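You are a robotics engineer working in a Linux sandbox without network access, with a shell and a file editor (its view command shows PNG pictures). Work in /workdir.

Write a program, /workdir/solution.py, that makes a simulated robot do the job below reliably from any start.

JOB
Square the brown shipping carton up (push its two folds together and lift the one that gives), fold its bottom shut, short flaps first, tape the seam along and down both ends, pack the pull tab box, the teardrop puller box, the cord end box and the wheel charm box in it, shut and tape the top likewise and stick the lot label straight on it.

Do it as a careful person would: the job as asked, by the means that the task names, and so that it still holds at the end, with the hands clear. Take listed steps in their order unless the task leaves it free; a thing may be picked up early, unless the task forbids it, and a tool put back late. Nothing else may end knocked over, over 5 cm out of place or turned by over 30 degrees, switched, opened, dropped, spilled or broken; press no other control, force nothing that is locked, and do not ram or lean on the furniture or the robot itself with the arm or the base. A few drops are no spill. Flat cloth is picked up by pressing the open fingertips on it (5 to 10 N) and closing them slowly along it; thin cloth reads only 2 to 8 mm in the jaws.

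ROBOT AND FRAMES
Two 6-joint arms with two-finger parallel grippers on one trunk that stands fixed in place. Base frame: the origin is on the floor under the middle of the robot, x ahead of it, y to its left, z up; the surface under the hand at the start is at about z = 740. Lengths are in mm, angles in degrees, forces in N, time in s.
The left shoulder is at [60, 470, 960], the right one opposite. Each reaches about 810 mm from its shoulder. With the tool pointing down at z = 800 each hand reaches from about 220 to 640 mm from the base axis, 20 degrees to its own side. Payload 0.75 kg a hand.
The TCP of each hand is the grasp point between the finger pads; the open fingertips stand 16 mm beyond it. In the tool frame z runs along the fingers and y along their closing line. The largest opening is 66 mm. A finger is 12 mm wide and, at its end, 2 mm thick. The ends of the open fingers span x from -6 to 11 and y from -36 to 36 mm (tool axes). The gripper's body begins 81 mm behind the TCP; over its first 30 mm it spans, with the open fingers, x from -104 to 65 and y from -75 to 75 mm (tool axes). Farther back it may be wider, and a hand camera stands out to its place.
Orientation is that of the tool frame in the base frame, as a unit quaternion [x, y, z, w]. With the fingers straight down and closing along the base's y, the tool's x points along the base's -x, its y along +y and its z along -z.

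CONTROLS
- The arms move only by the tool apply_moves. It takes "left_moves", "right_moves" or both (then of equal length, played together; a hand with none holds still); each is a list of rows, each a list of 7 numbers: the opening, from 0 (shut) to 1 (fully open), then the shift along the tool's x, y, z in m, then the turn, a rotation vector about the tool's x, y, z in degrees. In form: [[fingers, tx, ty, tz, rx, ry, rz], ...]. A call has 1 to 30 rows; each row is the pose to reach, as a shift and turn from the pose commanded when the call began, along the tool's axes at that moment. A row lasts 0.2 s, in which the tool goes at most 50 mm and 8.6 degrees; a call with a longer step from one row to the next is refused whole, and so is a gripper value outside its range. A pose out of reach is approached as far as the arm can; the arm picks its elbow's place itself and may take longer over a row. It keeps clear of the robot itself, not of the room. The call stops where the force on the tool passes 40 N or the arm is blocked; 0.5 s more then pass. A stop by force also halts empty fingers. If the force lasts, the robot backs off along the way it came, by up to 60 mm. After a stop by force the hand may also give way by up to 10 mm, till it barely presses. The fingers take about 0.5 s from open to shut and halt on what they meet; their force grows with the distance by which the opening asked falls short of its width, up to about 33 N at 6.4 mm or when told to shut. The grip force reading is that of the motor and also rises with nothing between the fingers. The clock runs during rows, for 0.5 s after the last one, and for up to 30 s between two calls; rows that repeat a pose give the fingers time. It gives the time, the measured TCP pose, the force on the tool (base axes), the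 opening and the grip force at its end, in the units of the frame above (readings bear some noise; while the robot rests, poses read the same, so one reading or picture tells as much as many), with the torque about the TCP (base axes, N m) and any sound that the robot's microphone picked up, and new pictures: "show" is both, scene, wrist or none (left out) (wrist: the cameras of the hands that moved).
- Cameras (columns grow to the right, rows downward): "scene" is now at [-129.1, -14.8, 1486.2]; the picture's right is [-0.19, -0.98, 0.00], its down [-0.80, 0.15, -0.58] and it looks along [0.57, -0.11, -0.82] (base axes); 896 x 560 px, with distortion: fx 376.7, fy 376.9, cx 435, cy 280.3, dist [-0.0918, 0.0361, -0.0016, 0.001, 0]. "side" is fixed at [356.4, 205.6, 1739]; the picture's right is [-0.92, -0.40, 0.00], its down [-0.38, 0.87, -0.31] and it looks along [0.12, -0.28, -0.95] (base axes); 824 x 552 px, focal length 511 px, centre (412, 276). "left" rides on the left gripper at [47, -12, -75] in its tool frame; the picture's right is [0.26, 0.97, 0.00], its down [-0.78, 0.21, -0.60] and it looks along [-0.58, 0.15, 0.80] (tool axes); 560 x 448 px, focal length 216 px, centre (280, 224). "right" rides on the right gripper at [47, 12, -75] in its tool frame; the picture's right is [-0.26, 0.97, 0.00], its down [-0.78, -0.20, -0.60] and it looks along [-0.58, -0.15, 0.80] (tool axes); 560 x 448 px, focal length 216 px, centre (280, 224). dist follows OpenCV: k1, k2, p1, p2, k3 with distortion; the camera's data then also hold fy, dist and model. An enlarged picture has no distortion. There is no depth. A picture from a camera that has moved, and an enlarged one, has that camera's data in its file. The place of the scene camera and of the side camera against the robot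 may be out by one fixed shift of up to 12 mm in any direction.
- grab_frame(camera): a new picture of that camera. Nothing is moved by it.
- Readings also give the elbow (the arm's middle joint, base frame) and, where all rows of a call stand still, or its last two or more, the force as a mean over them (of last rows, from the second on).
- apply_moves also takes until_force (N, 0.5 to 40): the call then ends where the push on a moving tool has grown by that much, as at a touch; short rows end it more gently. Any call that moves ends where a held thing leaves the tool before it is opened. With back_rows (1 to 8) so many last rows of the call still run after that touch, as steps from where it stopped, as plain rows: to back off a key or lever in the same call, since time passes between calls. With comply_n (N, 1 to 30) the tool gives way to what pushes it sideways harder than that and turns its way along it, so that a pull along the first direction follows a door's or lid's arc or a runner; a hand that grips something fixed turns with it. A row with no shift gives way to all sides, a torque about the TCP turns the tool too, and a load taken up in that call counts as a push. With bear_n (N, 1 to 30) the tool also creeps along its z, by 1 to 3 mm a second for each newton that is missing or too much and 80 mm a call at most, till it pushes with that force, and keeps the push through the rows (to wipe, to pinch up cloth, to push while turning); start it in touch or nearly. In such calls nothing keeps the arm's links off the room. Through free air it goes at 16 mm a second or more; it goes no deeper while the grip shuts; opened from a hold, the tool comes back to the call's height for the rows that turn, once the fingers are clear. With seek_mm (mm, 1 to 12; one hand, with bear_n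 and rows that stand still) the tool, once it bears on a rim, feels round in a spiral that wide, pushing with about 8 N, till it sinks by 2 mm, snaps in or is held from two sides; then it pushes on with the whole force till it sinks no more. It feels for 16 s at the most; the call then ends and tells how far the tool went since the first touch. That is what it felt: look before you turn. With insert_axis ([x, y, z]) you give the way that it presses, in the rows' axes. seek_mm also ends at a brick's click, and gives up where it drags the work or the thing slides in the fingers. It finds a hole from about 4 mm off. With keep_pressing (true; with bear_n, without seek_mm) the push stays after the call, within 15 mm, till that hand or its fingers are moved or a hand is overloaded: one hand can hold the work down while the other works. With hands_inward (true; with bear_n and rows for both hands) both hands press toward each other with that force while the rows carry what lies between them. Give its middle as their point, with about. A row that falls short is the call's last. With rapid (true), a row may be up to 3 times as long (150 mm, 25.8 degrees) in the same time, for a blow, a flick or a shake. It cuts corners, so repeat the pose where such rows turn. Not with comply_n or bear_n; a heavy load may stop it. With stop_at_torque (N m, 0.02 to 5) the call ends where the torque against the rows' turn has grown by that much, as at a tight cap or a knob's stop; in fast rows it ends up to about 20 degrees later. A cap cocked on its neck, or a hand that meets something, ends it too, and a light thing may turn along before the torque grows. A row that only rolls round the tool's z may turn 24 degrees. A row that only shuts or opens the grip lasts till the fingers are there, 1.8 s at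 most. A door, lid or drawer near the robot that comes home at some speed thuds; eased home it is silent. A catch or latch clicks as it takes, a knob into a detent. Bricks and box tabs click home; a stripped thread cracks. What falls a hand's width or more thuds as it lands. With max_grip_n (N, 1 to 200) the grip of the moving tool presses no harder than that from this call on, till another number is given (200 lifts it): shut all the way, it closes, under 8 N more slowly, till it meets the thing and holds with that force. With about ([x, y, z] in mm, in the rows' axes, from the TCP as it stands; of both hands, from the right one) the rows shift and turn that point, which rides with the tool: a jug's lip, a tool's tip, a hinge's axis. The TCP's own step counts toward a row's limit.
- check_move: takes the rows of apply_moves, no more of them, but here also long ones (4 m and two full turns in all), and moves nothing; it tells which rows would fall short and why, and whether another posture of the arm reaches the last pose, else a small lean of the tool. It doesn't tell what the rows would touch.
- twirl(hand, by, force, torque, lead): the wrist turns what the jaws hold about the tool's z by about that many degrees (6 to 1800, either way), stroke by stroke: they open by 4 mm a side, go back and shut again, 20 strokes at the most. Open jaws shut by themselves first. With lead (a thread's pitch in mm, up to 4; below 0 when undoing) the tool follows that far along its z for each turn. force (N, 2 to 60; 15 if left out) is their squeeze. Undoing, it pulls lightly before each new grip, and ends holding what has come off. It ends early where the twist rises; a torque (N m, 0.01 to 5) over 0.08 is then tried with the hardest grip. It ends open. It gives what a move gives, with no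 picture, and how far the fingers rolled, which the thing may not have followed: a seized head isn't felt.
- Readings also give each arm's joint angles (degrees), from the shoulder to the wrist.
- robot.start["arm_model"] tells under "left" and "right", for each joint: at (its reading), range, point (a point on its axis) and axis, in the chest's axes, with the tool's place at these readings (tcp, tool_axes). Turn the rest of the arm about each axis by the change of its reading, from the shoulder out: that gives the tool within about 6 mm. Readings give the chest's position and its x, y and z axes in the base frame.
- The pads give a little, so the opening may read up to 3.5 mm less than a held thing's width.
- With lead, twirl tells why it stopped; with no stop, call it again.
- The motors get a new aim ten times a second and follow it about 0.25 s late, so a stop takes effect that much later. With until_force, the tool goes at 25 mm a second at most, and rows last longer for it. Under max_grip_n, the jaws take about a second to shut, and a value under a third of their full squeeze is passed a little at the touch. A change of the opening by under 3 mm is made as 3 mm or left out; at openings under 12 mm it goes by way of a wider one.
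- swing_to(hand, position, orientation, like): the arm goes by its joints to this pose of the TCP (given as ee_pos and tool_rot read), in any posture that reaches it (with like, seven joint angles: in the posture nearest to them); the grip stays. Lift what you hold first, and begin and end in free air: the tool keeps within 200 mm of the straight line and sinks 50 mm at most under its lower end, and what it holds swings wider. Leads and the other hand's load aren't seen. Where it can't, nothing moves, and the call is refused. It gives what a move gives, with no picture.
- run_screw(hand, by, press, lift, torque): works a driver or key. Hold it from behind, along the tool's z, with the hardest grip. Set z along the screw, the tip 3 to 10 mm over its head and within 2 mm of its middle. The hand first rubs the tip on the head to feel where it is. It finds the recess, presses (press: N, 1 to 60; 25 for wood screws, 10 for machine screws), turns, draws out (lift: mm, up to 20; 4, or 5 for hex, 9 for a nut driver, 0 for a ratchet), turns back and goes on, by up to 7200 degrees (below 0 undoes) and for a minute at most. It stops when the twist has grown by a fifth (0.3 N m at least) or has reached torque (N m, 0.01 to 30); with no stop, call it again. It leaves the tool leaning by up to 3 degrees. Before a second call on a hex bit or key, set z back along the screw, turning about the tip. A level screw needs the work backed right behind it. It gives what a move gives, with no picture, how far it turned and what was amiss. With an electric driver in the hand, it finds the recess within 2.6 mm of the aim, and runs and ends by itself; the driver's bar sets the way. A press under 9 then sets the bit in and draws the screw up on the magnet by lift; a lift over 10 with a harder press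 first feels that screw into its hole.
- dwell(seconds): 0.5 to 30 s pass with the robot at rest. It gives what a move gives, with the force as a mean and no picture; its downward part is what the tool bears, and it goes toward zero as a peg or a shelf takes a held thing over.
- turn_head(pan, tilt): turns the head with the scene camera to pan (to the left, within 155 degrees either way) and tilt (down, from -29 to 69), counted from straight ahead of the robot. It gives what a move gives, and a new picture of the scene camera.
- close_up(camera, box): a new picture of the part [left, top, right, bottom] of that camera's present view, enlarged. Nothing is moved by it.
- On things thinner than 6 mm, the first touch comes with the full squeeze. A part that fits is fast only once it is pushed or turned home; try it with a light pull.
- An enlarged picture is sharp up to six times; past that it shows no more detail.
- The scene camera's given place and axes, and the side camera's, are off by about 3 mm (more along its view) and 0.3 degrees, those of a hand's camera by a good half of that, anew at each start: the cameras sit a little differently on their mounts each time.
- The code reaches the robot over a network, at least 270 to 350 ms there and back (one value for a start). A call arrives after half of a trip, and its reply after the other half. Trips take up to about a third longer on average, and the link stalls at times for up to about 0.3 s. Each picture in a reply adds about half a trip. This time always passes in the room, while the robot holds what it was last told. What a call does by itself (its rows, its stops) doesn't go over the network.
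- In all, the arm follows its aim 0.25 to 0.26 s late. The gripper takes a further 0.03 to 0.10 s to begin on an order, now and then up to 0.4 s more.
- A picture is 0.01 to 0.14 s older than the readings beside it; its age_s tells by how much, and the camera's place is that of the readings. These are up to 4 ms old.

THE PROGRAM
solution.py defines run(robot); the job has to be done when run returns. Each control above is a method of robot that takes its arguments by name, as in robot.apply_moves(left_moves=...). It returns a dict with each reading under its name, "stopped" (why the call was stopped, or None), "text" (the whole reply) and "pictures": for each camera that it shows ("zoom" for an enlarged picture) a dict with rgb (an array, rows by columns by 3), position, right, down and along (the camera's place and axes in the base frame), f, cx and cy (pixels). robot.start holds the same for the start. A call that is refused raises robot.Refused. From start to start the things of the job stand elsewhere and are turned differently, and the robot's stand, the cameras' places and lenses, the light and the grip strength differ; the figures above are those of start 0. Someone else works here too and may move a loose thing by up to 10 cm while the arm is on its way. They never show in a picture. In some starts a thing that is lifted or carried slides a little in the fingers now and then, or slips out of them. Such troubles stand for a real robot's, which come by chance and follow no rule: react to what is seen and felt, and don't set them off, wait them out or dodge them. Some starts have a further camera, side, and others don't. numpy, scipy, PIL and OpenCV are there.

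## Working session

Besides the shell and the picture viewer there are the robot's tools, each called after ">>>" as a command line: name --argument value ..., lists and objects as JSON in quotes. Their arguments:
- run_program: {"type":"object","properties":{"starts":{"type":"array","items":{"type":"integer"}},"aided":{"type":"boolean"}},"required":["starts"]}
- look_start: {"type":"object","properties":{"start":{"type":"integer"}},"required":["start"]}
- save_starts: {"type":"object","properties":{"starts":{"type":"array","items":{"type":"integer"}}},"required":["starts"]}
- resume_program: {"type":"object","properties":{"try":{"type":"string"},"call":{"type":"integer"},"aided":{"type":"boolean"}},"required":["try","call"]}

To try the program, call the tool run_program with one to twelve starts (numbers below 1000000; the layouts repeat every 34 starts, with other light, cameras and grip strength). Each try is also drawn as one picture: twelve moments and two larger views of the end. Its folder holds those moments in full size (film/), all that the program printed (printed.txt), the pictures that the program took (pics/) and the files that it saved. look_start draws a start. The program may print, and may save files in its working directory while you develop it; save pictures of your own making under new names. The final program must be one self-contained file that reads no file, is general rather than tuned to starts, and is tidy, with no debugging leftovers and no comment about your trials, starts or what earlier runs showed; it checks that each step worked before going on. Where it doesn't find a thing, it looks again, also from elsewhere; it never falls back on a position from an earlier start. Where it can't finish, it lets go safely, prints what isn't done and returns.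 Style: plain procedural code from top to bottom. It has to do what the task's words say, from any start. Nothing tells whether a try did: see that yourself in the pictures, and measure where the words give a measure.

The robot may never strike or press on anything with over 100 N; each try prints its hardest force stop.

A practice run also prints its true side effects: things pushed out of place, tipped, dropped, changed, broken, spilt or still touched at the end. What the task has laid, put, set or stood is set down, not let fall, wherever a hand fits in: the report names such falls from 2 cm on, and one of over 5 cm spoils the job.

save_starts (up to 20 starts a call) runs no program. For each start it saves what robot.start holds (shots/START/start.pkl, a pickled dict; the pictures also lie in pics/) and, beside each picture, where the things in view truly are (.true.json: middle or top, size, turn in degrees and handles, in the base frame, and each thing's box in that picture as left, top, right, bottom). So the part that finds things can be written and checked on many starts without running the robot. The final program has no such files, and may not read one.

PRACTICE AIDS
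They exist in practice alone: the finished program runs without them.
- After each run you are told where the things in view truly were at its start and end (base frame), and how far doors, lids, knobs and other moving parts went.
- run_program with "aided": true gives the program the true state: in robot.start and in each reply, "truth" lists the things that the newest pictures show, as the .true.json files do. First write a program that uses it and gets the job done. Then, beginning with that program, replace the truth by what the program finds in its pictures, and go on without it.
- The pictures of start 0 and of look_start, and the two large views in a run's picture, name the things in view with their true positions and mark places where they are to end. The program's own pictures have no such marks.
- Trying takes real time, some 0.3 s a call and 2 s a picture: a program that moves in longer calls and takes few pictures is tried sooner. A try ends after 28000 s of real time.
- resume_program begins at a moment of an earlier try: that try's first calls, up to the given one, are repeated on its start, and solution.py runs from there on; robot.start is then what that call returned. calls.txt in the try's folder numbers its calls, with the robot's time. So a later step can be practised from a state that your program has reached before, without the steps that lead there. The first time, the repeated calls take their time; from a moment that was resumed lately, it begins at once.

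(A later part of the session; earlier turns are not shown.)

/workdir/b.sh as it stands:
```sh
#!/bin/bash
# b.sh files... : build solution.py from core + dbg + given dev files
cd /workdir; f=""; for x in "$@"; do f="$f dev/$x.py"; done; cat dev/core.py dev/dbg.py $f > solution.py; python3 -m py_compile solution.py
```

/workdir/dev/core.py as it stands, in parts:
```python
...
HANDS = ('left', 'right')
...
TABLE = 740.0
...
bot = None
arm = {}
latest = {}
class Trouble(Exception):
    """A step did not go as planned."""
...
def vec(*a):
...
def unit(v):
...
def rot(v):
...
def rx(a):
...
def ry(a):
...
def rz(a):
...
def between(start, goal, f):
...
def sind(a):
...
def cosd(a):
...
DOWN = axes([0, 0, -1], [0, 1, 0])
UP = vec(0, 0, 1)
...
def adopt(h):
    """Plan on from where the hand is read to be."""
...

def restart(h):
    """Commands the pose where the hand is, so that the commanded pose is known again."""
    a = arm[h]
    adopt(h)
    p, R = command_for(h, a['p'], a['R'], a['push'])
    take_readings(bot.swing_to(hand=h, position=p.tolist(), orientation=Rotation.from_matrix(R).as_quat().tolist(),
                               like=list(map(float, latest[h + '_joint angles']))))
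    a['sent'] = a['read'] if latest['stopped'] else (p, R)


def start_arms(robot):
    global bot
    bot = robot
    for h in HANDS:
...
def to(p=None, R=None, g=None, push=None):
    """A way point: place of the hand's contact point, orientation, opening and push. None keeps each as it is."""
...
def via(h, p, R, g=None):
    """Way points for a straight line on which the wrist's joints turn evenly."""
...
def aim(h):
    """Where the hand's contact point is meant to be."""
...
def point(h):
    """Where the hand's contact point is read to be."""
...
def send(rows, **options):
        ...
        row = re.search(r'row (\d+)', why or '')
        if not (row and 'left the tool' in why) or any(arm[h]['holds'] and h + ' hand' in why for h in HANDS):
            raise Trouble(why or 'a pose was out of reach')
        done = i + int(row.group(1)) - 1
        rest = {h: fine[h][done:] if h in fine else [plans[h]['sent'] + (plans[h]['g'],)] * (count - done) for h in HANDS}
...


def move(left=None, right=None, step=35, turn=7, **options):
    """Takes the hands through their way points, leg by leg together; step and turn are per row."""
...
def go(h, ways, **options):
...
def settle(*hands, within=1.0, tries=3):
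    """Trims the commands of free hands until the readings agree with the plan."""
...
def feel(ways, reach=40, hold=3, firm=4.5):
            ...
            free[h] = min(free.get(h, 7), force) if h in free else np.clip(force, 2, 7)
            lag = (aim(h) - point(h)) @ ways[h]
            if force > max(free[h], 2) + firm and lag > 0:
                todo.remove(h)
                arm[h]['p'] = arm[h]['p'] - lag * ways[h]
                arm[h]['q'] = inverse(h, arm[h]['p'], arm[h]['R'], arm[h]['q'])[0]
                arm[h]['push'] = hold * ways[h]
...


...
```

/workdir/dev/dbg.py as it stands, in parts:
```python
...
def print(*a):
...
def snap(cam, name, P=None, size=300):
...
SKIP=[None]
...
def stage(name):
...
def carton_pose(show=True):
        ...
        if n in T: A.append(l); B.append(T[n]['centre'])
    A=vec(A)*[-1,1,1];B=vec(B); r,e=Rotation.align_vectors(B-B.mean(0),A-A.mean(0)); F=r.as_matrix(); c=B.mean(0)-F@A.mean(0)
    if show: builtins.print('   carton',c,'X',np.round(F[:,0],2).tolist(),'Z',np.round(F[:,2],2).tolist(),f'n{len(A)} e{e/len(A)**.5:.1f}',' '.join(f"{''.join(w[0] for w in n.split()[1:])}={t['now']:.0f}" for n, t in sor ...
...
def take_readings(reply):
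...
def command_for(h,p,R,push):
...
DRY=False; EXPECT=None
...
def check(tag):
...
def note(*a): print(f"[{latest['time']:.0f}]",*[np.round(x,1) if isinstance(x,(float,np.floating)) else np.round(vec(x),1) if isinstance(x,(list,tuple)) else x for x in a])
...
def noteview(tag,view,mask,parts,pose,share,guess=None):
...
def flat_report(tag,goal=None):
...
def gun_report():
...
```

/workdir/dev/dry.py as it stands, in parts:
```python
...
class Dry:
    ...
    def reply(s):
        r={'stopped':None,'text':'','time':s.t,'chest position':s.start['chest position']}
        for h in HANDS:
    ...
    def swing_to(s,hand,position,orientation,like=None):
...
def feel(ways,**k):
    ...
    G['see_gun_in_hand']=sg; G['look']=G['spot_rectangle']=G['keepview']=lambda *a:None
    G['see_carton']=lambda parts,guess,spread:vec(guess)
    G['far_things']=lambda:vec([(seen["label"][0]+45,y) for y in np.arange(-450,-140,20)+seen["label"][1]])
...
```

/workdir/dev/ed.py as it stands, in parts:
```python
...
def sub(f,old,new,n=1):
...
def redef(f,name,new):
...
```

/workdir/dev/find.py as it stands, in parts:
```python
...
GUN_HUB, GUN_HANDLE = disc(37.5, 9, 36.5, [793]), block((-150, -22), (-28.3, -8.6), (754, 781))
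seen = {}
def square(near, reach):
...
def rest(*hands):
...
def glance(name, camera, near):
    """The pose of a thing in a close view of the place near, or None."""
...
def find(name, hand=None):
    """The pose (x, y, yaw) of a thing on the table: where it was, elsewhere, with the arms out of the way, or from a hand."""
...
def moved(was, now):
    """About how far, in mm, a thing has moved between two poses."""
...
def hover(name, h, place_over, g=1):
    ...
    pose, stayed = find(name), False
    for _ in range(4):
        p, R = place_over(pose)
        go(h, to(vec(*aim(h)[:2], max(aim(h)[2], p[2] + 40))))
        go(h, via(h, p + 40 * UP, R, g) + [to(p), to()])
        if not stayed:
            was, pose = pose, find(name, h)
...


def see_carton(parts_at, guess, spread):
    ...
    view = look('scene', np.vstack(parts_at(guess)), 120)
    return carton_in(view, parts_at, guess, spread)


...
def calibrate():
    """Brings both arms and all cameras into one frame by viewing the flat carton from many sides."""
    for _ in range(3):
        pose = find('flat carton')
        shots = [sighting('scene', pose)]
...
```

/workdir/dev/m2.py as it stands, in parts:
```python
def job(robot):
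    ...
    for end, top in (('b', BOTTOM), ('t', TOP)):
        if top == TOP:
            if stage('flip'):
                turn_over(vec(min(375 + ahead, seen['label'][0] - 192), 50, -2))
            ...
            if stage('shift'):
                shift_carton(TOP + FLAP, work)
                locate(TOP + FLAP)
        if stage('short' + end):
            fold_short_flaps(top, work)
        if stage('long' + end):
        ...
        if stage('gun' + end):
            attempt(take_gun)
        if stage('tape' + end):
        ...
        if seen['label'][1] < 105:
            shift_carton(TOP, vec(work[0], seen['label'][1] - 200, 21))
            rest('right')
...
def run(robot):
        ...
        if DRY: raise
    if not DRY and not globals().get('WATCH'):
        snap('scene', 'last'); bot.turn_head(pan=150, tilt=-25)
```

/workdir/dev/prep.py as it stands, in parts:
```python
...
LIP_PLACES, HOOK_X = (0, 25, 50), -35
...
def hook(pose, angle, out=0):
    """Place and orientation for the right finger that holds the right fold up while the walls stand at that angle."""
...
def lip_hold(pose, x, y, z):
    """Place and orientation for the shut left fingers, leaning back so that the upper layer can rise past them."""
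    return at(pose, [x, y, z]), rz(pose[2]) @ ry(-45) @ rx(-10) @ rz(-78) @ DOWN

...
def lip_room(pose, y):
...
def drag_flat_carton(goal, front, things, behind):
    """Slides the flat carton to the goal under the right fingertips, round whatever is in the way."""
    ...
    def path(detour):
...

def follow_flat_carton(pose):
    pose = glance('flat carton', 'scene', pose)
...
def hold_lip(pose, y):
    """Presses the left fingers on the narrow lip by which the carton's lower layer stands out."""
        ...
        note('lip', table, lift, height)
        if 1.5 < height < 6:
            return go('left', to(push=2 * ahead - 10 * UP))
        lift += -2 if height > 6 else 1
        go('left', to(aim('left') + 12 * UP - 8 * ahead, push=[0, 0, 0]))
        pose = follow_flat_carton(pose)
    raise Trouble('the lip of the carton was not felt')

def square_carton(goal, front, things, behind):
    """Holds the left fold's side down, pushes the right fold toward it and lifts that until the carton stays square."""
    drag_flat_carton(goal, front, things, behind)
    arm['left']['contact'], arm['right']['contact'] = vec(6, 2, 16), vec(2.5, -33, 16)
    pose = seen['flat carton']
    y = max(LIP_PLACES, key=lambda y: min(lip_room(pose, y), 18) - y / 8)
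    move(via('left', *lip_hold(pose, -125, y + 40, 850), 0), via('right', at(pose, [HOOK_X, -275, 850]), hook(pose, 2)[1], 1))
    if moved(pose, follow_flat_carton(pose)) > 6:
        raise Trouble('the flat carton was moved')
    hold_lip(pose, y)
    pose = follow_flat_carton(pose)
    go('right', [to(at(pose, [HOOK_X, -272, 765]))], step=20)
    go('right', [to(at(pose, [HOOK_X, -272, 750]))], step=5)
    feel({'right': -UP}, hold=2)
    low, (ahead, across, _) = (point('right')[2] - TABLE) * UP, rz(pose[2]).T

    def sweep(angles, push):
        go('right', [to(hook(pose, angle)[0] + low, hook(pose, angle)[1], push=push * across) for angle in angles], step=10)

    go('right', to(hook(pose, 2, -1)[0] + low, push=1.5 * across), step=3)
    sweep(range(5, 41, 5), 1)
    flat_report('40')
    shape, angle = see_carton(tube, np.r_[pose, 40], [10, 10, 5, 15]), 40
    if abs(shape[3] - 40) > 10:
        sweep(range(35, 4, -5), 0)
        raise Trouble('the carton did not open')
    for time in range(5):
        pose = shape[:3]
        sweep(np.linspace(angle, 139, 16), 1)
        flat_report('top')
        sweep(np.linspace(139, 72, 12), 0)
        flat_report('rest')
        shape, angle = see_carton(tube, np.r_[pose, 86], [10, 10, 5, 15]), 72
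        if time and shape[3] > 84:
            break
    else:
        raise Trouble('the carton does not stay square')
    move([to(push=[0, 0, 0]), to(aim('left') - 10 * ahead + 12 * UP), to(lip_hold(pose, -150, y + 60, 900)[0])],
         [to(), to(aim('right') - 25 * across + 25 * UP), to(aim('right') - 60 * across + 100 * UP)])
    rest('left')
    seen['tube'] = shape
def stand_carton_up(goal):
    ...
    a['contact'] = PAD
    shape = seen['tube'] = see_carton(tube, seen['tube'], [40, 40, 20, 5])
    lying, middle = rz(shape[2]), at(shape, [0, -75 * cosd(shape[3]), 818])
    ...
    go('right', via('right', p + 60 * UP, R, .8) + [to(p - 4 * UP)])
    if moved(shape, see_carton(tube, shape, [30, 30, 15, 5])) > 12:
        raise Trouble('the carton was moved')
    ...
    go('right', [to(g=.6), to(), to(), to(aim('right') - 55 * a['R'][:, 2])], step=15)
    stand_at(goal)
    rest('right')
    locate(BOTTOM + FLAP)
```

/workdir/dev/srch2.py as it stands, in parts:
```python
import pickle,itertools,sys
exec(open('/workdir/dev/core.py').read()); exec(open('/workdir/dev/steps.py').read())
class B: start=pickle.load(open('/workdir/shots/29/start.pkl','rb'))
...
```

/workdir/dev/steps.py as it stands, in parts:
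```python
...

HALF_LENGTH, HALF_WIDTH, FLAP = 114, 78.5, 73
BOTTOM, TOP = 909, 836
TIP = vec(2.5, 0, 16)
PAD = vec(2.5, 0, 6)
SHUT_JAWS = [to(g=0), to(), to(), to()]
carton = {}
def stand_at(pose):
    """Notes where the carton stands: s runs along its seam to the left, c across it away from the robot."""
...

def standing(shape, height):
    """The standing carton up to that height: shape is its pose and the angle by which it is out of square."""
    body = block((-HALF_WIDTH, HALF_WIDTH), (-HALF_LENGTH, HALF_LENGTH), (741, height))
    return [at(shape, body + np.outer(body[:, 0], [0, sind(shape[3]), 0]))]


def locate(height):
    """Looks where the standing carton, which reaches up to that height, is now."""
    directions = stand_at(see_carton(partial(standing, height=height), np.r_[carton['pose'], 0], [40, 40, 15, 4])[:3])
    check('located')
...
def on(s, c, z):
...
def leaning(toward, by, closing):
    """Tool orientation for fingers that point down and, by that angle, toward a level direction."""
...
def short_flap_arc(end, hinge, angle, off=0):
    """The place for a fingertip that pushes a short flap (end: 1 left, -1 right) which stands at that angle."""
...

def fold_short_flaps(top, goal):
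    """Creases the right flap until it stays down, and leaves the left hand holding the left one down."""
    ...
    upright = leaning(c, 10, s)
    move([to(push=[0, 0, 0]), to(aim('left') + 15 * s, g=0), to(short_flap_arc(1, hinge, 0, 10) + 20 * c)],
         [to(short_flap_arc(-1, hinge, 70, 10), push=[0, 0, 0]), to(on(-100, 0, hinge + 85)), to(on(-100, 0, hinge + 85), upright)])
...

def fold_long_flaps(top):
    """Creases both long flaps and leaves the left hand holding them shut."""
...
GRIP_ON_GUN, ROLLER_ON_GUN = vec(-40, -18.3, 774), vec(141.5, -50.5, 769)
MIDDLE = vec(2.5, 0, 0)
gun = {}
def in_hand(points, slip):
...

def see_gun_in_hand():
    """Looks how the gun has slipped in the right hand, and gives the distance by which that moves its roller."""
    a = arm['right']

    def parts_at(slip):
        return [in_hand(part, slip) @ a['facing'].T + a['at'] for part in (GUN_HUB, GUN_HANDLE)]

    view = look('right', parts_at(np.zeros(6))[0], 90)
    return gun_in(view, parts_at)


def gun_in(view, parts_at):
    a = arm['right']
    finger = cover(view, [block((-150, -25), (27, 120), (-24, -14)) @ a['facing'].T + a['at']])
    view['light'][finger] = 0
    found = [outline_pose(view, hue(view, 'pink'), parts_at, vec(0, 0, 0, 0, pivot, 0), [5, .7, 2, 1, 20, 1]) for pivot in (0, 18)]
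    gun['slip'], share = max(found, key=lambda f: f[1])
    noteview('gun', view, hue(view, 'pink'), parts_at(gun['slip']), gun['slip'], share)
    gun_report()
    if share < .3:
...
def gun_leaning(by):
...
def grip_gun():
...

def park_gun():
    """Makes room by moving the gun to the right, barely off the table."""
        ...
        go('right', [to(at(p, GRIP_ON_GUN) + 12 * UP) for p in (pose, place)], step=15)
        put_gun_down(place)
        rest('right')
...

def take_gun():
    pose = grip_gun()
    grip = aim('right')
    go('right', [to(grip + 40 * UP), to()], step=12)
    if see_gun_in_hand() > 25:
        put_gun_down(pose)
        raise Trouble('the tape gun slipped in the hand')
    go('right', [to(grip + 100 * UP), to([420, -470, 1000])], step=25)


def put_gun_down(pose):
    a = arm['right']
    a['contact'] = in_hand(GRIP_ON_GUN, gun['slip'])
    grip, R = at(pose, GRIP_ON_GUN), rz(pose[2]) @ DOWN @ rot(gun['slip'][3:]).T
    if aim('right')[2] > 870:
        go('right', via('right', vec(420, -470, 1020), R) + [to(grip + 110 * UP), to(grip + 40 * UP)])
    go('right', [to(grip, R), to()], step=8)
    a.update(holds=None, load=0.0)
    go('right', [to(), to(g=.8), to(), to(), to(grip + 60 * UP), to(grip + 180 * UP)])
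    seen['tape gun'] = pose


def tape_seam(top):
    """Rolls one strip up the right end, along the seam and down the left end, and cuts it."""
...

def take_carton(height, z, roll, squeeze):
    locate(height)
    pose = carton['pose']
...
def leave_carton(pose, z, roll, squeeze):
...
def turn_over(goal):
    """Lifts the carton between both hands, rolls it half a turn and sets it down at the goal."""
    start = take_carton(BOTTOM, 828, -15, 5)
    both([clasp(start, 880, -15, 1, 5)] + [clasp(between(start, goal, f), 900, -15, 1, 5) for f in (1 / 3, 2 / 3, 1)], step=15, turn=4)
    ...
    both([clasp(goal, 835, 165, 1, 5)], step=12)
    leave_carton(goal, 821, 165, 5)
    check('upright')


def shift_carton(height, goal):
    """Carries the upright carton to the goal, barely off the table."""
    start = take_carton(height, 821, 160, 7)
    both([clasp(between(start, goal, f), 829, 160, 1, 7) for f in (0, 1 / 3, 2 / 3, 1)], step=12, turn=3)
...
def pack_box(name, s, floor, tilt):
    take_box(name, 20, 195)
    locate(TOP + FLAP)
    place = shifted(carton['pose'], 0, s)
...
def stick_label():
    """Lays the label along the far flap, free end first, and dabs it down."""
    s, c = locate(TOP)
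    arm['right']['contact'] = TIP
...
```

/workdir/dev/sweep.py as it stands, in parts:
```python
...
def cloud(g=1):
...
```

```bash
cd /workdir && for s in 18 6; do grep -h -E 'fold_(short|long)' runs/067_start$s/log.txt | head -28 | sed -E 's/ q\[[^]]*\]//g; s/ r\[[^]]*\] F/ F/g; s/fold_//; s/_flaps//; s/ [lr] \[[^]]*\]/ /g' | cut -c1-110 | grep -v settle | awk -v s=$s 'NR<=26' | paste - - | head -$([ $s = 18 ] && echo 13 || echo 0); done
```

```text
469 short:1005  e[0.5 -0.3 -1.1] F[1 4 8] w2.5	473 short:1006  e[-0.3 1 1.1] F[9 15 -1] w2.5
477 short:1011  e[-0.2 2 -0.9] F[2 0 -7] w23.2	486 short:1016  e[-0.4 -0.3 0.2] F[-5 8 0] w66.0 |  e[1.2 1.1 1.1] F[-8 -1 -1] w66.0
492 short:1018  e[-0.1 -1.9 0 ] F[-6 9 -0] w66.0 |  e[0.3 1.9 -0.1] F[2 0 5] w66.0	495 short:1020  e[-0.1 -1.8 0.4] F[-2 3 1] w66.0 |  e[-2.4 -4.1 -7.2] F[2 1 7] w66.0
500 short:1023  e[0.6 -0.6 0.8] F[2 -2 -6] w0.0 |  e[0.3 1.2 0.3] F[-9 -8 -4] w66.0	504 short:1026  e[-0.3 2.2 1.1] F[1 2 4] w66.0
515 short:1028  e[0.9 -0.1 3.7] F[0 -0 -6] w0.0 |  e[1.2 4.3 8.5] F[10 9 4] w13.0	515 short:1028  e[1.2 4.3 8.5] F[10 9 4] w13.0
518 short:1030  e[2.6 -0.8 2.8] F[-8 -8 -0] w53.0	521 short:1032  e[-1.7 -0.4 0.8] F[2 -3 8] w0.0 |  e[-1.8 5.9 3.2] F[-4 -1 -0] w53.3
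525 short:1035  e[-0 0.1 1.7] F[0 1 -6] w66.0	534 long:1048  e[-1 -0.6 -0.2] F[-2 -1 5] w2.5
538 long:1049  e[0.5 0.3 2.9] F[-11 -4 2] w2.5	540 long:1051  e[0.6 -1.8 -0.3] F[6 -10 0] w66.0
546 long:1052  e[0.2 -1.4 0.2] F[-14 -3 0] w19.5	548 long:1054  e[0.7 -1.1 1.1] F[0 1 -6] w19.5
558 long:1055  e[-1.4 1.5 0.1] F[-4 -3 3] w2.5	562 long:1056  e[0.8 -1.4 1.2] F[2 1 6] w2.8
566 long:1058  e[-5.9 -0.2 -1.9] F[1 -2 9] w66.0	570 long:1059  e[1 0 1.7] F[1 1 -8] w23.6
573 long:1061  e[-2.3 4.1 -3.6] F[1 -2 20] w31.9	992 short:1005  e[1.8 -0.1 -0.6] F[-8 -8 2] w2.5
996 short:1006  e[0.4 -1.8 -0.4] F[8 13 0] w2.5	
```

```bash
cd /workdir && grep -h hold_lip runs/067_start{18,0,9,27,6}/log.txt | grep -v -e feel -e settle | awk '{print $3}' | sort | uniq -c | tr '\n' ' '; echo; for s in 18 0 9 27 6; do grep -h -B1 -E 'square_carton:[0-9]+ r' runs/067_start$s/log.txt | grep hold_lip | sed -E 's/.* l (\[[^]]*\]) (e\[[^]]*\]) (r\[[^]]*\]).*/\1 \2 \3/'; done; cat > dev/t13.py <<'P'
exec(open('/workdir/dev/t10.py').read().split("if __name__")[0])
sys.path.insert(0,'/workdir/dev'); from sweep import cloud
C=cloud(0); C=C[C[:,2]<-10]
for lean in (45,47,49,51):
  for side in (0,10,20):
    o=[]
    for roll in (-60,-70,-78,-85,-90,-100):
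        R=ry(-lean)@rx(-side)@rz(roll)@DOWN; P=(C-vec(6,2,16))@R.T+[-113,0,744]; hi=P[:,2]>785
        o.append(f'{-121-P[hi,0].max():.0f}/{P[P[:,0]<-150,2].min()-740:.0f}')
    print(lean,side,*o)
P
python3 dev/t13.py
```

```text
      6 hold_lip:1574       6 hold_lip:1575       7 hold_lip:1580       7 hold_lip:1582       6 hold_lip:1588       1 hold_lip:1590 
[377 -138 747] e[1.2 -1 -5.6] r[-1 1 1]
[376 -135 744] e[2.4 -2 0.6] r[-1 1 1]
[359 -130 742] e[1.4 -3.6 1.8] r[-2 2 1]
[357 -79 743] e[0.3 -3.4 -0.3] r[-3 3 2]
[361 -111 743] e[0.9 -2.8 0.5] r[-2 2 2]
[357 -148 746] e[1.5 -2.8 0.6] r[-1 1 1]
45 0 4/15 5/15 6/16 7/17 9/17 7/15
45 10 3/14 4/14 6/14 6/14 5/14 4/16
45 20 -1/13 2/12 0/10 -1/9 -1/8 0/9
47 0 6/13 8/11 9/11 11/13 13/14 11/11
47 10 5/13 9/11 11/10 10/9 9/10 9/12
47 20 3/12 6/8 4/6 3/5 3/4 4/5
49 0 8/8 9/7 11/7 15/8 17/10 15/7
49 10 6/9 11/6 13/5 14/5 13/6 13/7
49 20 6/8 9/4 7/2 7/0 7/0 8/1
51 0 9/4 11/2 12/3 17/4 18/5 17/2
51 10 10/5 12/2 14/1 16/1 16/2 15/3
51 20 10/4 12/-0 11/-3 10/-4 11/-4 12/-2
```

```bash
cd /workdir && cat > /tmp/e.py <<'P'
import sys; sys.path.insert(0,'/workdir/dev')
from ed import *
# ---- core
redef('core','restart','''
def restart(h):
    """Commands the pose where the hand is, so that the commanded pose is known again."""
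    a = arm[h]
    adopt(h)
    p, R = command_for(h, a['p'], a['R'], a['push'])
    try:
        take_readings(bot.swing_to(hand=h, position=p.tolist(), orientation=Rotation.from_matrix(R).as_quat().tolist(),
                                   like=list(map(float, latest[h + '_joint angles']))))
        a['sent'] = a['read'] if latest['stopped'] else (p, R)
    except bot.Refused:
        a['sent'] = a['read']
''')
sub('core',"""        if not (row and 'left the tool' in why) or any(arm[h]['holds'] and h + ' hand' in why for h in HANDS):
            raise Trouble(why or 'a pose was out of reach')
""","""        if not (row and 'left the tool' in why):
            raise Trouble(why or 'a pose was out of reach')
        for h in HANDS:
            if arm[h]['holds'] and h + ' hand' in why:
                lost = arm[h]['holds']
                arm[h].update(holds=None, load=0.0)
                raise Trouble(f'the {lost} slipped out of the hand')
""")
redef('core','let_go','')
redef('core','attempt','''
def require(condition, otherwise):
    if not condition:
        raise Trouble(otherwise)


def lag(h):
    """How far the hand's contact point is held back from its aim."""
    return aim(h) - point(h)
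''')
sub('core',"""            lag = (aim(h) - point(h)) @ ways[h]
            if force > max(free[h], 2) + firm and lag > 0:
                todo.remove(h)
                arm[h]['p'] = arm[h]['p'] - lag * ways[h]
""","""            short = lag(h) @ ways[h]
            if force > max(free[h], 2) + firm and short > 0:
                todo.remove(h)
                arm[h]['p'] = arm[h]['p'] - short * ways[h]
""")
# ---- find
sub('find',"""        go(h, to(vec(*aim(h)[:2], max(aim(h)[2], p[2] + 40))))
        go(h, via(h, p + 40 * UP, R, g) + [to(p), to()])
""","""        level = max(aim(h)[2], p[2] + 40)
        go(h, to(vec(*aim(h)[:2], level)))
        go(h, via(h, vec(*p[:2], min(level, max(p[2] + 40, 950))), R, g) + [to(p), to()])
""")
redef('find','see_carton','''
def see_carton(parts_at, spread, *guesses):
    """The opened carton's pose and shape from its silhouette: near one of the guesses, or else all round the best."""
    view = look('scene', np.vstack([part for guess in guesses for part in parts_at(guess)]), 120)
    mask = hue(view, 'card')
    edge = rim(view, mask, [part for guess in guesses for part in parts_at(guess)])

    def fitted(start):
        near = edge[np.abs(gaps(view, edge, parts_at(start))) < 30]
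        shape = fit(lambda x: gaps(view, near, parts_at(x)), start, spread, (12, 8, 6, 4, 3, 2, 2, 1.5, 1.5, 1.5))
        whole = len(outlines(cover(view, parts_at(start)))[0]) / 4
        return np.sum(np.abs(gaps(view, edge, parts_at(shape))) < 2.5) / whole, shape, start

    support, shape, guess = max(map(fitted, guesses), key=lambda found: found[0])
    if support < .5:
        others = [fitted(guess + np.r_[shift, 0]) for shift in block(*[range(-80, 81, 40)] * 2, (-18, 0, 18))]
        support, shape, _ = max([(support + .1, shape, guess)] + others, key=lambda found: found[0])
    noteview('carton', view, mask, parts_at(shape), shape, support, guess)
    require(support > .4, 'the carton does not look as it should')
    return shape
''')
redef('find','carton_in','')
# ---- steps
redef('steps','standing','''
def standing(shape, height):
    """The standing carton up to that height: shape is its pose and the angle by which it is out of square."""
    body = np.vstack([block((-77.5, 77.5), (-107.5, 107.5), (741, height)), block((-70.5, 70.5), (-112, 112), (741, height)),
                      block((-77.5, 77.5), (-111, 111), (carton['top'] - 92, carton['top'] - 4))])
    return [at(shape, body + np.outer(body[:, 0], [0, sind(shape[3]), 0]))]
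''')
redef('steps','locate','''
def locate(flaps=0):
    """Looks where the standing carton is now; its upper flaps stand up by that much."""
    parts_at = partial(standing, height=carton['top'] + flaps - 1)
    directions = stand_at(see_carton(parts_at, [40, 40, 15, 4], np.r_[carton['pose'], 0])[:3])
    check('located')
    return directions
''')
sub('steps','HALF_LENGTH, HALF_WIDTH, FLAP = 114, 78.5, 73','HALF_LENGTH, FLAP = 114, 73')
redef('steps','fold_short_flaps','''
def pinch_flap(pinch):
    """Pinches a flap with the right hand, trying to either side where it does not stand upright."""
    for angle in (0, 25, -25):
        go('right', [to(*pinch(angle, 45), .65), to(*pinch(angle, 20)), to(*pinch(angle))] + SHUT_JAWS)
        if arm['right']['width'] > .8:
            return angle
        go('right', [to(g=.65), to(), to(*pinch(angle, 45))])
    raise Trouble('a flap of the carton was not gripped')


def fold_short_flaps(goal):
    """Creases the right flap until it stays down, and leaves the left hand holding the left one down."""
    hinge = carton['top'] - 6
    arm['right']['contact'], arm['left']['contact'] = PAD, TIP

    def pinch(angle, back=0):
        Q, R = rot(-carton['c'] * angle), leaning(carton['c'], 25, carton['s'])
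        return on(-111, -10, hinge) + Q @ (67 * UP - back * R[:, 2]), Q @ R

    go('right', via('right', *pinch(0, 55), .65))
    locate(FLAP)
    go('right', [to(*pinch(a)) for a in [*range(pinch_flap(pinch) + 8, 40, 8), 40, 32, 24]], turn=4)
    was, way = carton['pose'], []
    for f in (.25, .5, .75, 1):
        s, c = stand_at(between(was, goal, f))
        way.append(to(*pinch(22)))
    go('right', way + [to(), to(g=.35), to(), to(*pinch(22, 45))], step=15, turn=4)
    check('creased')

    arm['right']['contact'] = TIP
    move(via('left', on(175, 0, hinge + 70), leaning(-s, 28, c), 1), [to(on(-150, 0, hinge + 120), leaning(s, 50, -c), 1)])
    s, c = locate(FLAP)
    move([to(on(135, 0, hinge - 5)), to(on(120, 0, hinge - 5))],
         [to(short_flap_arc(-1, hinge, 10, 25)), to(short_flap_arc(-1, hinge, 18, 4))], step=20)
    pushes = [(a, 3 * cosd(a) * s) for a in (30, 45, 60, 75, 90)]
    move([to(push=-f / 2) for a, f in pushes],
         [to(short_flap_arc(-1, hinge, a), push=f - 4 * sind(a) * UP) for a, f in pushes] + [to()], step=8)
    check('pushed')
    move([to(push=SLACK), to(aim('left') + 15 * s, g=0), to(short_flap_arc(1, hinge, 0, 10) + 20 * c)],
         [to(short_flap_arc(-1, hinge, 70, 10), push=SLACK), to(on(-100, 0, hinge + 85)), to(R=leaning(c, 10, s))])
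    for along in (-100, -106, -94):
        s, c = locate(FLAP)
        go('right', to(on(along, 0, hinge + 60)))
        settle('right', within=2)
        go('right', [to(on(along, 0, hinge + 20)), to(on(along + 3, 0, hinge - 23)), to()], step=12)
        note('straddle', lag('right'))
        if lag('right')[2] > -14:
            break
        go('right', [to(on(along, 0, hinge + 20)), to(on(along, 0, hinge + 85))], step=20)
    else:
        raise Trouble('the right short flap could not be creased')
    go('right', [to(on(-109, 0, hinge - 23), g=14 / 66), to(), to()], step=12)
    check('straddled')
    go('right', [to(g=.5), to(on(-88, 0, hinge - 20), g=.8)], step=8)
    pushes = [(a, 4 * cosd(a) * s) for a in (0, 15, 30, 45, 60, 75, 92)]
    move([to(short_flap_arc(1, hinge, a) + 20 * c, push=-f - 3 * sind(a) * UP) for a, f in pushes] + [to()],
         [to(push=f) for a, f in pushes], step=8)
    check('left pushed')
    require(np.linalg.norm(lag('left')) < 20, 'the left short flap did not fold')
    go('right', [to(on(-92, 0, hinge - 20), g=1, push=SLACK), to(), to(on(-92, 0, hinge + 95))], step=20)
    check('shorts')
''')
redef('steps','fold_long_flaps','''
def hold_shut():
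    """Presses both long flaps flat under the left fingertips."""
    s, c, top = carton['s'], carton['c'], carton['top']
    if aim('left')[2] > top + 40:
        arm['left']['contact'] = TIP
        go('left', via('left', on(75, 0, top + 85), leaning(-s, 28, c), 1) + [to(on(75, 0, top + 28), push=-4 * UP)], step=20)
    if aim('left')[2] > top + 16:
        go('left', to(on(75, 0, top + 16), g=.7, push=-8 * UP), step=5)
    go('left', [to(on(75, 0, top + 4), g=.5, push=-15 * UP), to()], step=5)
    check('shut')
    require(abs(point('left')[2] - top - 2) < 11, 'the flaps do not lie flat')


def fold_long_flaps():
    """Creases both long flaps and leaves the left hand holding them shut."""
    s, c, hinge = carton['s'], carton['c'], carton['top'] - 2
    arm['right']['contact'] = PAD

    def pinch(side, angle, back=0):
        Q, R = rot(-side * s * angle), leaning(s, 58, side * c)
        return on(-94, side * 75.5, hinge) + Q @ (63 * UP - back * R[:, 2]), Q @ R

    near, far = partial(pinch, -1), partial(pinch, 1)
    go('right', via('right', on(-150, -76, hinge + 125), near(0)[1], .65))
    go('right', [to(*near(a)) for a in [*range(pinch_flap(near) + 8, 48, 8), 48]], turn=4)
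    check('near 48')
    require(np.linalg.norm(lag('right')) < 18, 'the near long flap did not fold')
    go('left', [to(on(100, 20, hinge + 28), push=SLACK), to(on(165, 0, hinge + 85), leaning(-s, 28, c), 1)])
    go('right', [to(*near(a)) for a in (56, 64, 72, 78, 78, 65, 52, 44)] + [to(g=.3), to(), to(*near(42, 55))], turn=4.5)
    check('near')
    go('right', [to(aim('right') - 15 * s + 40 * UP)])
    go('right', via('right', on(-145, 60, hinge + 110), far(0)[1], .65))
    go('right', [to(*far(a)) for a in [*range(pinch_flap(far) + 8, 72, 8), 72]], turn=4)
    check('far')
    require(np.linalg.norm(lag('right')) < 18, 'the far long flap did not fold')
    go('left', [to(on(85, -20, hinge + 85)), to(on(75, -20, hinge + 65)), to(on(75, -12, hinge + 45)),
                to(on(75, 0, hinge + 30), push=-4 * UP)], step=12)
    go('right', [to(*far(60), .35), to(), to(aim('right') - 45 * s + 8 * UP), to(aim('right') - 100 * s + 50 * UP)], step=15)
    check('out')
    hold_shut()
''')
sub('steps',"SHUT_JAWS = [","SLACK = np.zeros(3)\nSHUT_JAWS = [")
redef('steps','gun_in','')
redef('steps','see_gun_in_hand','''
def see_gun_in_hand():
    """Looks how the gun has slipped in the right hand, and gives the distance by which that moves its roller."""
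    a = arm['right']

    def parts_at(slip):
        return [in_hand(part, slip) @ a['facing'].T + a['at'] for part in (GUN_HUB, GUN_HANDLE)]

    guesses = [vec(0, 0, 0, 0, pivot, 0) for pivot in (-10, 0, 12, 24)]
    view = look('right', parts_at(np.zeros(6))[0], 90)
    view['light'][cover(view, [block((-150, -25), (27, 120), (-24, -14)) @ a['facing'].T + a['at']])] = 0
    edge = rim(view, hue(view, 'pink'), [part for guess in guesses for part in parts_at(guess)])
    require(len(edge) > 60, 'the tape gun is not in the hand as it should be')
    found = [fit(lambda x: gaps(view, edge, parts_at(x)), guess, [6, .7, 2, 1, 20, 1]) for guess in guesses]
    gun['slip'] = max(found, key=lambda slip: np.sum(np.abs(gaps(view, edge, parts_at(slip))) < 1.5))
    noteview('gun', view, hue(view, 'pink'), parts_at(gun['slip']), gun['slip'], np.mean(np.abs(gaps(view, edge, parts_at(gun['slip']))) < 1.5))
    gun_report()
    return np.linalg.norm(in_hand(ROLLER_ON_GUN, gun['slip']) - in_hand(ROLLER_ON_GUN, np.zeros(6)))
''')
redef('steps','park_gun','''
def gun_raised(pose, f, lift=0):
    """The way point at which the gun from that pose stands on its roller's end, f of the way from flat to where it can be lifted."""
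    turn = rz(between(pose[2], -30, f)) @ ry(30 * f) @ rx(55 * f)
    height = TABLE + lift - ((GUN_FOOT - GRIP_ON_GUN) @ turn.T)[:, 2].min()
    return to(vec(*between(at(pose, GRIP_ON_GUN)[:2], (390, -450), f), height), turn @ DOWN @ rot(gun['slip'][3:]).T)


def gun_aloft():
    return to(vec(400, -420, 990), rz(-45) @ ry(45) @ rx(72) @ DOWN @ rot(gun['slip'][3:]).T)


def park_gun():
    """Makes room by moving the gun to the right, barely off the table."""
    if find('tape gun')[1] > -505:
        pose = grip_gun()
        place = vec(pose[0], -535, pose[2])
        go('right', [gun_raised(pose, 0, 12), gun_raised(place, 0, 12)], step=15)
        put_gun_down(place)
        rest('right')
        require(find('tape gun')[1] < -505, 'the tape gun is still in the way')
''')
redef('steps','take_gun','''
def take_gun():
    """Flat, the gun would pivot in the jaws; so it is stood up on its end before it is lifted."""
    pose = grip_gun()
    go('right', [gun_raised(pose, f) for f in np.linspace(.125, 1, 8)], step=15, turn=4)
    gun_report()
    go('right', [gun_raised(pose, 1, 30), gun_aloft()], step=20, turn=5)
    require(see_gun_in_hand() < 35, 'the tape gun slipped in the hand')
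''')
redef('steps','put_gun_down','''
def put_gun_down(pose):
    a = arm['right']
    a['contact'] = in_hand(GRIP_ON_GUN, gun['slip'])
    if aim('right')[2] > 900:
        go('right', via('right', *gun_aloft()[:2]) + [gun_raised(pose, 1, 30)], step=25, turn=5)
    if a['R'][2, 2] > -.8:
        go('right', [gun_raised(pose, f) for f in np.linspace(1, .125, 8)], step=12, turn=4)
    go('right', [gun_raised(pose, 0), to()], step=8, turn=4)
    a.update(holds=None, load=0.0)
    go('right', [to(), to(g=.8), to(), to(), to(aim('right') + 60 * UP), to(aim('right') + 180 * UP)])
    seen['tape gun'] = pose
''')
sub('steps',"MIDDLE = vec(2.5, 0, 0)","GUN_FOOT = disc(*ROLLER_ON_GUN[:2], 13, [TABLE])\nMIDDLE = vec(2.5, 0, 0)")
redef('steps','tape_seam','''
def tape_seam():
    """Rolls one strip up the right end, along the seam and down the left end, and cuts it."""
    s, c = locate()
    a, top = arm['right'], carton['top']

    def roll(x, lean, force):
        return to(on(x, 0, top + 12), gun_leaning(lean), push=force * (.25 * s - UP))

    hold_shut()
    go('right', via('right', on(-172, 0, top + 190), gun_leaning(68)))
    see_gun_in_hand()
    a['contact'] = in_hand(ROLLER_ON_GUN, gun['slip'])
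    go('right', [to(on(-152, 0, top - 25), gun_leaning(90)), to(on(-140, 0, top - 56))], step=20)
    settle('right')
    check('gun')
    go('right', [to(on(-126, 0, top - 50)), to(on(-126, 0, top - 42), push=4 * s)], step=5)
    check('touch')
    go('right', [to(on(-126, 0, top - 6))], step=5)
    require('rip' in latest['text'], 'the tape did not stick on the right end')
    check('wall')
    go('right', [to(on(-126, 0, top + 16)), to(on(-108, 0, top + 20), push=SLACK), to(on(-96, 0, top + 18))], step=5)
    check('over')
    go('right', [to(on(-94, 0, top + 12)), roll(-90, 90, 5), to()], step=5)
    check('edge')
    go('right', roll(0, 90, 5), step=10)
    away = unit(.62 * s + .78 * c)
    go('left', [to(push=SLACK), to(on(85, 15, top + 30)), to(on(66, 58, top + 30), leaning(-away, 50, np.cross(away, UP)), .45),
                to(on(62, 55, top + 4)), to(push=-14 * UP)], step=15)
    check('half')
    for x, lean, force in ((60, 62, 4.5), (95, 48, 3.5), (118, 46, 3), (134, 45, 2)):
        go('right', roll(x, lean, force), step=8, turn=4)
        check(f's{x}')
    go('right', [to(on(138, 0, top + 6), gun_leaning(44), push=SLACK), to(on(136, 0, top - 5), gun_leaning(42))], step=5)
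    check('beyond')
    go('right', [to(on(126, 0, top - 6), gun_leaning(40), push=-2.5 * s), to()], step=5)
    check('wall1')
    go('right', [to(on(126, 0, top - 46)), to()], step=5)
    check('wall2')
    for lean in (46, 52, 58, 64, 72):
        if 'snap' in latest['text']:
            break
        go('right', [to(R=gun_leaning(lean)), to()], turn=3)
        check('cut')
    go('right', [to(push=SLACK), to(on(150, 0, top - 35), gun_leaning(65)), to(on(150, -10, top + 50), gun_leaning(75))], step=15)
    go('left', [to(push=SLACK), to(aim('left') + 40 * UP + 30 * away), to(on(200, 150, top + 100))])
    check('taped')
    go('right', [to(on(0, -20, top + 60), gun_leaning(90)), to(on(-130, -20, top + 60))])
    see_gun_in_hand()
''')
sub('steps',"""def take_carton(height, z, roll, squeeze):
    locate(height)""","""def take_carton(flaps, z, roll, squeeze):
    locate(flaps)""")
sub('steps',"take_carton(BOTTOM, 828, -15, 5)","take_carton(0, 828, -15, 5)")
sub('steps',"""    leave_carton(goal, 821, 165, 5)
""","""    leave_carton(goal, 821, 165, 5)
    carton['top'] = TOP
""")
sub('steps',"def shift_carton(height, goal)","def shift_carton(flaps, goal)")
sub('steps',"take_carton(height, 821, 160, 7)","take_carton(flaps, 821, 160, 7)")
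sub('steps',"    locate(TOP + FLAP)","    locate(FLAP)")
sub('steps',"s, c = locate(TOP)","s, c = locate()")
sub('steps',"push=[0, 0, 0]","push=SLACK",0)
s=open('/workdir/dev/steps.py').read()+'''

# ---------------------------------------------------------------- the job

def let_go(hands):
    """Sets down what these hands hold, ends their pushing, and draws them back and up."""
    for h in hands:
        a = arm[h]
        if a['holds'] == 'tape gun':
            go(h, [to(push=SLACK), to(aim(h) + 15 * UP), to(vec(*aim(h)[:2], max(aim(h)[2], carton.get('top', 0) + 60)))] if aim(h)[2] > 800 else to())
            put_gun_down(seen['tape gun'])
        elif a['holds']:
            feel({h: -UP}, reach=250)
        a.update(holds=None, load=0.0)
    ways = {}
    for h in hands:
        back = aim(h) - 45 * arm[h]['R'][:, 2] + 10 * UP
        ways[h] = [to(push=SLACK, g=min(1, arm[h]['width'] / 66 + .2)), to(), to(), to(back), to(vec(*back[:2], max(back[2], 1000)))]
    move(**ways, step=20, max_grip_n=200)
    for h in hands:
        restart(h)


def attempt(step, *arguments, hands=HANDS, tries=3):
    """Runs a step; where it goes wrong, these hands let go and it is run again."""
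    for left in reversed(range(tries)):
        try:
            return step(*arguments)
        except Trouble as trouble:
            if not left:
                raise
            print(f'Trying again, as {trouble}.')
            let_go(hands)
'''
open('/workdir/dev/steps.py','w').write(s)
# ---- prep
sub('prep',"ry(-45) @ rx(-10) @ rz(-78)","ry(-48) @ rx(-8) @ rz(-82)")
redef('prep','follow_flat_carton','''
def follow_tube():
    """Looks again at the lying carton, flat or opened, and gives its pose."""
    if seen['tube'][3] > 10:
        seen['tube'] = see_carton(tube, [15, 15, 8, 15], seen['tube'])
    else:
        pose = glance('flat carton', 'scene', seen['tube'][:3])
        require(pose is not None, 'the flat carton is not where it was')
        seen['tube'] = np.r_[pose, 2]
    return seen['tube'][:3]
''')
sub('prep',"""        if 1.5 < height < 6:
            return go('left', to(push=2 * ahead - 10 * UP))
        lift += -2 if height > 6 else 1
        go('left', to(aim('left') + 12 * UP - 8 * ahead, push=[0, 0, 0]))
        pose = follow_flat_carton(pose)""","""        if 2 < height < 6:
            go('left', [to(push=2 * ahead - 10 * UP), to()])
            if lag('left')[2] < 3:
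                return
        lift += -2 if height > 6 else 1
        go('left', to(aim('left') + 12 * UP - 8 * ahead, push=SLACK))
        pose = follow_tube()""")
sub('prep',"""    for _ in range(3):
        go('left', [to(*lip_hold(pose, -129, y + 15, table + lift + 7)""","""    for _ in range(4):
        go('left', [to(*lip_hold(pose, -129, y + 15, table + lift + 7)""")
redef('prep','square_carton','''
def square_carton(goal, front, things, behind):
    """Holds the left fold's side down, pushes the right fold toward it and lifts that until the carton stays square."""
    if 'tube' in seen:
        rest(*HANDS)
        seen['tube'] = see_carton(tube, [30, 30, 15, 15], *[np.r_[seen['tube'][:3], angle] for angle in (3, 30, 55, 80)])
        seen['flat carton'] = seen['tube'][:3]
    if 'tube' not in seen or seen['tube'][3] <= 10:
        drag_flat_carton(goal, front, things, behind)
        seen['tube'] = np.r_[seen['flat carton'], 2]
    arm['left']['contact'], arm['right']['contact'] = vec(6, 2, 16), vec(2.5, -33, 16)
    pose, angle = seen['tube'][:3], seen['tube'][3]
    y = max(LIP_PLACES, key=lambda y: min(lip_room(pose, y), 18) - y / 8)
    fold, R = hook(pose, angle)
    beside = -22 * rz(pose[2])[:, 1]
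    move(via('left', *lip_hold(pose, -135, y + 40, 850), 0), via('right', fold + beside + 105 * UP, R, 1))
    require(moved(pose, follow_tube()) < 6, 'the carton was moved')
    hold_lip(pose, y)
    pose, low = follow_tube(), 0
    ahead, across, _ = rz(pose[2]).T

    def sweep(angles, push):
        go('right', [to(hook(pose, a)[0] + low, hook(pose, a)[1], push=push * across) for a in angles], step=10)

    if angle > 10:
        go('right', to(hook(pose, angle)[0] + beside), step=15)
    else:
        go('right', [to(at(pose, [HOOK_X, -272, 765]))], step=20)
        go('right', [to(at(pose, [HOOK_X, -272, 750]))], step=5)
        feel({'right': -UP}, hold=2)
        low, angle = (point('right')[2] - TABLE) * UP, 40
        go('right', to(hook(pose, 2, -1)[0] + low, push=1.5 * across), step=3)
        sweep(range(5, 41, 5), 1)
        flat_report('40')
        seen['tube'][3] = angle
        follow_tube()
        if seen['tube'][3] < 28:
            sweep(range(35, 4, -5), 0)
            raise Trouble('the carton did not open')
    for _ in range(5):
        pose = seen['tube'][:3]
        sweep(np.linspace(angle, 139, 16), 1)
        flat_report('top')
        sweep(np.linspace(139, 72, 12), 0)
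        flat_report('rest')
        seen['tube'][3], angle = 86, 72
        follow_tube()
        require(seen['tube'][3] < 100, 'the carton caught on the hand')
        if seen['tube'][3] > 85.5:
            break
    else:
        raise Trouble('the carton does not stay square')
    move([to(push=SLACK), to(aim('left') - 10 * ahead + 12 * UP), to(lip_hold(pose, -150, y + 60, 900)[0])],
         [to(), to(aim('right') - 25 * across + 25 * UP), to(aim('right') - 60 * across + 100 * UP)])
    rest('left')
''')
sub('prep',"see_carton(tube, seen['tube'], [40, 40, 20, 5])","see_carton(tube, [40, 40, 20, 5], seen['tube'])")
sub('prep',"see_carton(tube, shape, [30, 30, 15, 5])","see_carton(tube, [30, 30, 15, 5], shape)")
sub('prep',"""    stand_at(goal)
    rest('right')
    locate(BOTTOM + FLAP)""","""    stand_at(goal)
    carton['top'] = BOTTOM
    rest('right')
    locate(FLAP)""")
sub('prep',"push=[0, 0, 0]","push=SLACK",0)
# ---- m2
sub('m2',"""        if top == TOP:
            if stage('flip'):""","""        if SKIP[0]: carton['top'] = TOP if top == TOP and SKIP[0] != 'flip' else BOTTOM
        if top == TOP:
            if stage('flip'):""")
sub('m2',"""                shift_carton(TOP + FLAP, work)
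                locate(TOP + FLAP)""","""                shift_carton(FLAP, work)
                locate(FLAP)""")
sub('m2',"fold_short_flaps(top, work)","fold_short_flaps(work + (top == BOTTOM) * vec(4, -12, 0))")
sub('m2',"fold_long_flaps(top)","fold_long_flaps()")
sub('m2',"attempt(take_gun)","attempt(take_gun, hands=['right'])")
sub('m2',"tape_seam(top)","tape_seam()")
sub('m2',"shift_carton(TOP, vec","shift_carton(0, vec")
sub('m2',"""    if not DRY and not globals().get('WATCH'):
        snap('scene', 'last'); bot.turn_head(pan=150, tilt=-25)""","")
sub('dry',"G['see_carton']=lambda parts,guess,spread:vec(guess)","G['see_carton']=lambda parts,spread,guess:vec(guess)")
sub('dry',"'text':''","'text':'rip'")
sub('dbg',"""    A=vec(A)*[-1,1,1]""","""    if len(A)<3 or np.linalg.matrix_rank(vec(A)-A[0],5)<2: return vec(*carton['centre'][:2],0),rz(carton['yaw']+90)
    A=vec(A)*[-1,1,1]""")
P
python3 /tmp/e.py && ./b.sh vision find steps prep m2 && python3 dev/dry.py 6 9 18 0 2>&1 | cut -c1-170
```

```text
== layout 6
L attempt:1392 let_go:1378 l [ 309. -119. 1000.] [ 78.  32.  60. -41.  53. -15.] plate 177
Traceback (most recent call last):
  File "/workdir/dev/dry.py", line 58, in <module>
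    try: G['run'](Dry(st))
         ~~~~~~~~^^^^^^^^^
  File "solution.py", line 1837, in run
    job(robot)
    ~~~^^^^^^^
  File "solution.py", line 1798, in job
    attempt(square_carton, goal, edges[0], things, behind)
    ~~~~~~~^^^^^^^^^^^^^^^^^^^^^^^^^^^^^^^^^^^^^^^^^^^^^^^
  File "solution.py", line 1387, in attempt
    return step(*arguments)
  File "solution.py", line 1687, in square_carton
    seen['tube'] = see_carton(tube, [30, 30, 15, 15], *[np.r_[seen['tube'][:3], angle] for angle in (3, 30, 55, 80)])
                   ~~~~~~~~~~^^^^^^^^^^^^^^^^^^^^^^^^^^^^^^^^^^^^^^^^^^^^^^^^^^^^^^^^^^^^^^^^^^^^^^^^^^^^^^^^^^^^^^^^
TypeError: <lambda>() takes 3 positional arguments but 6 were given
```

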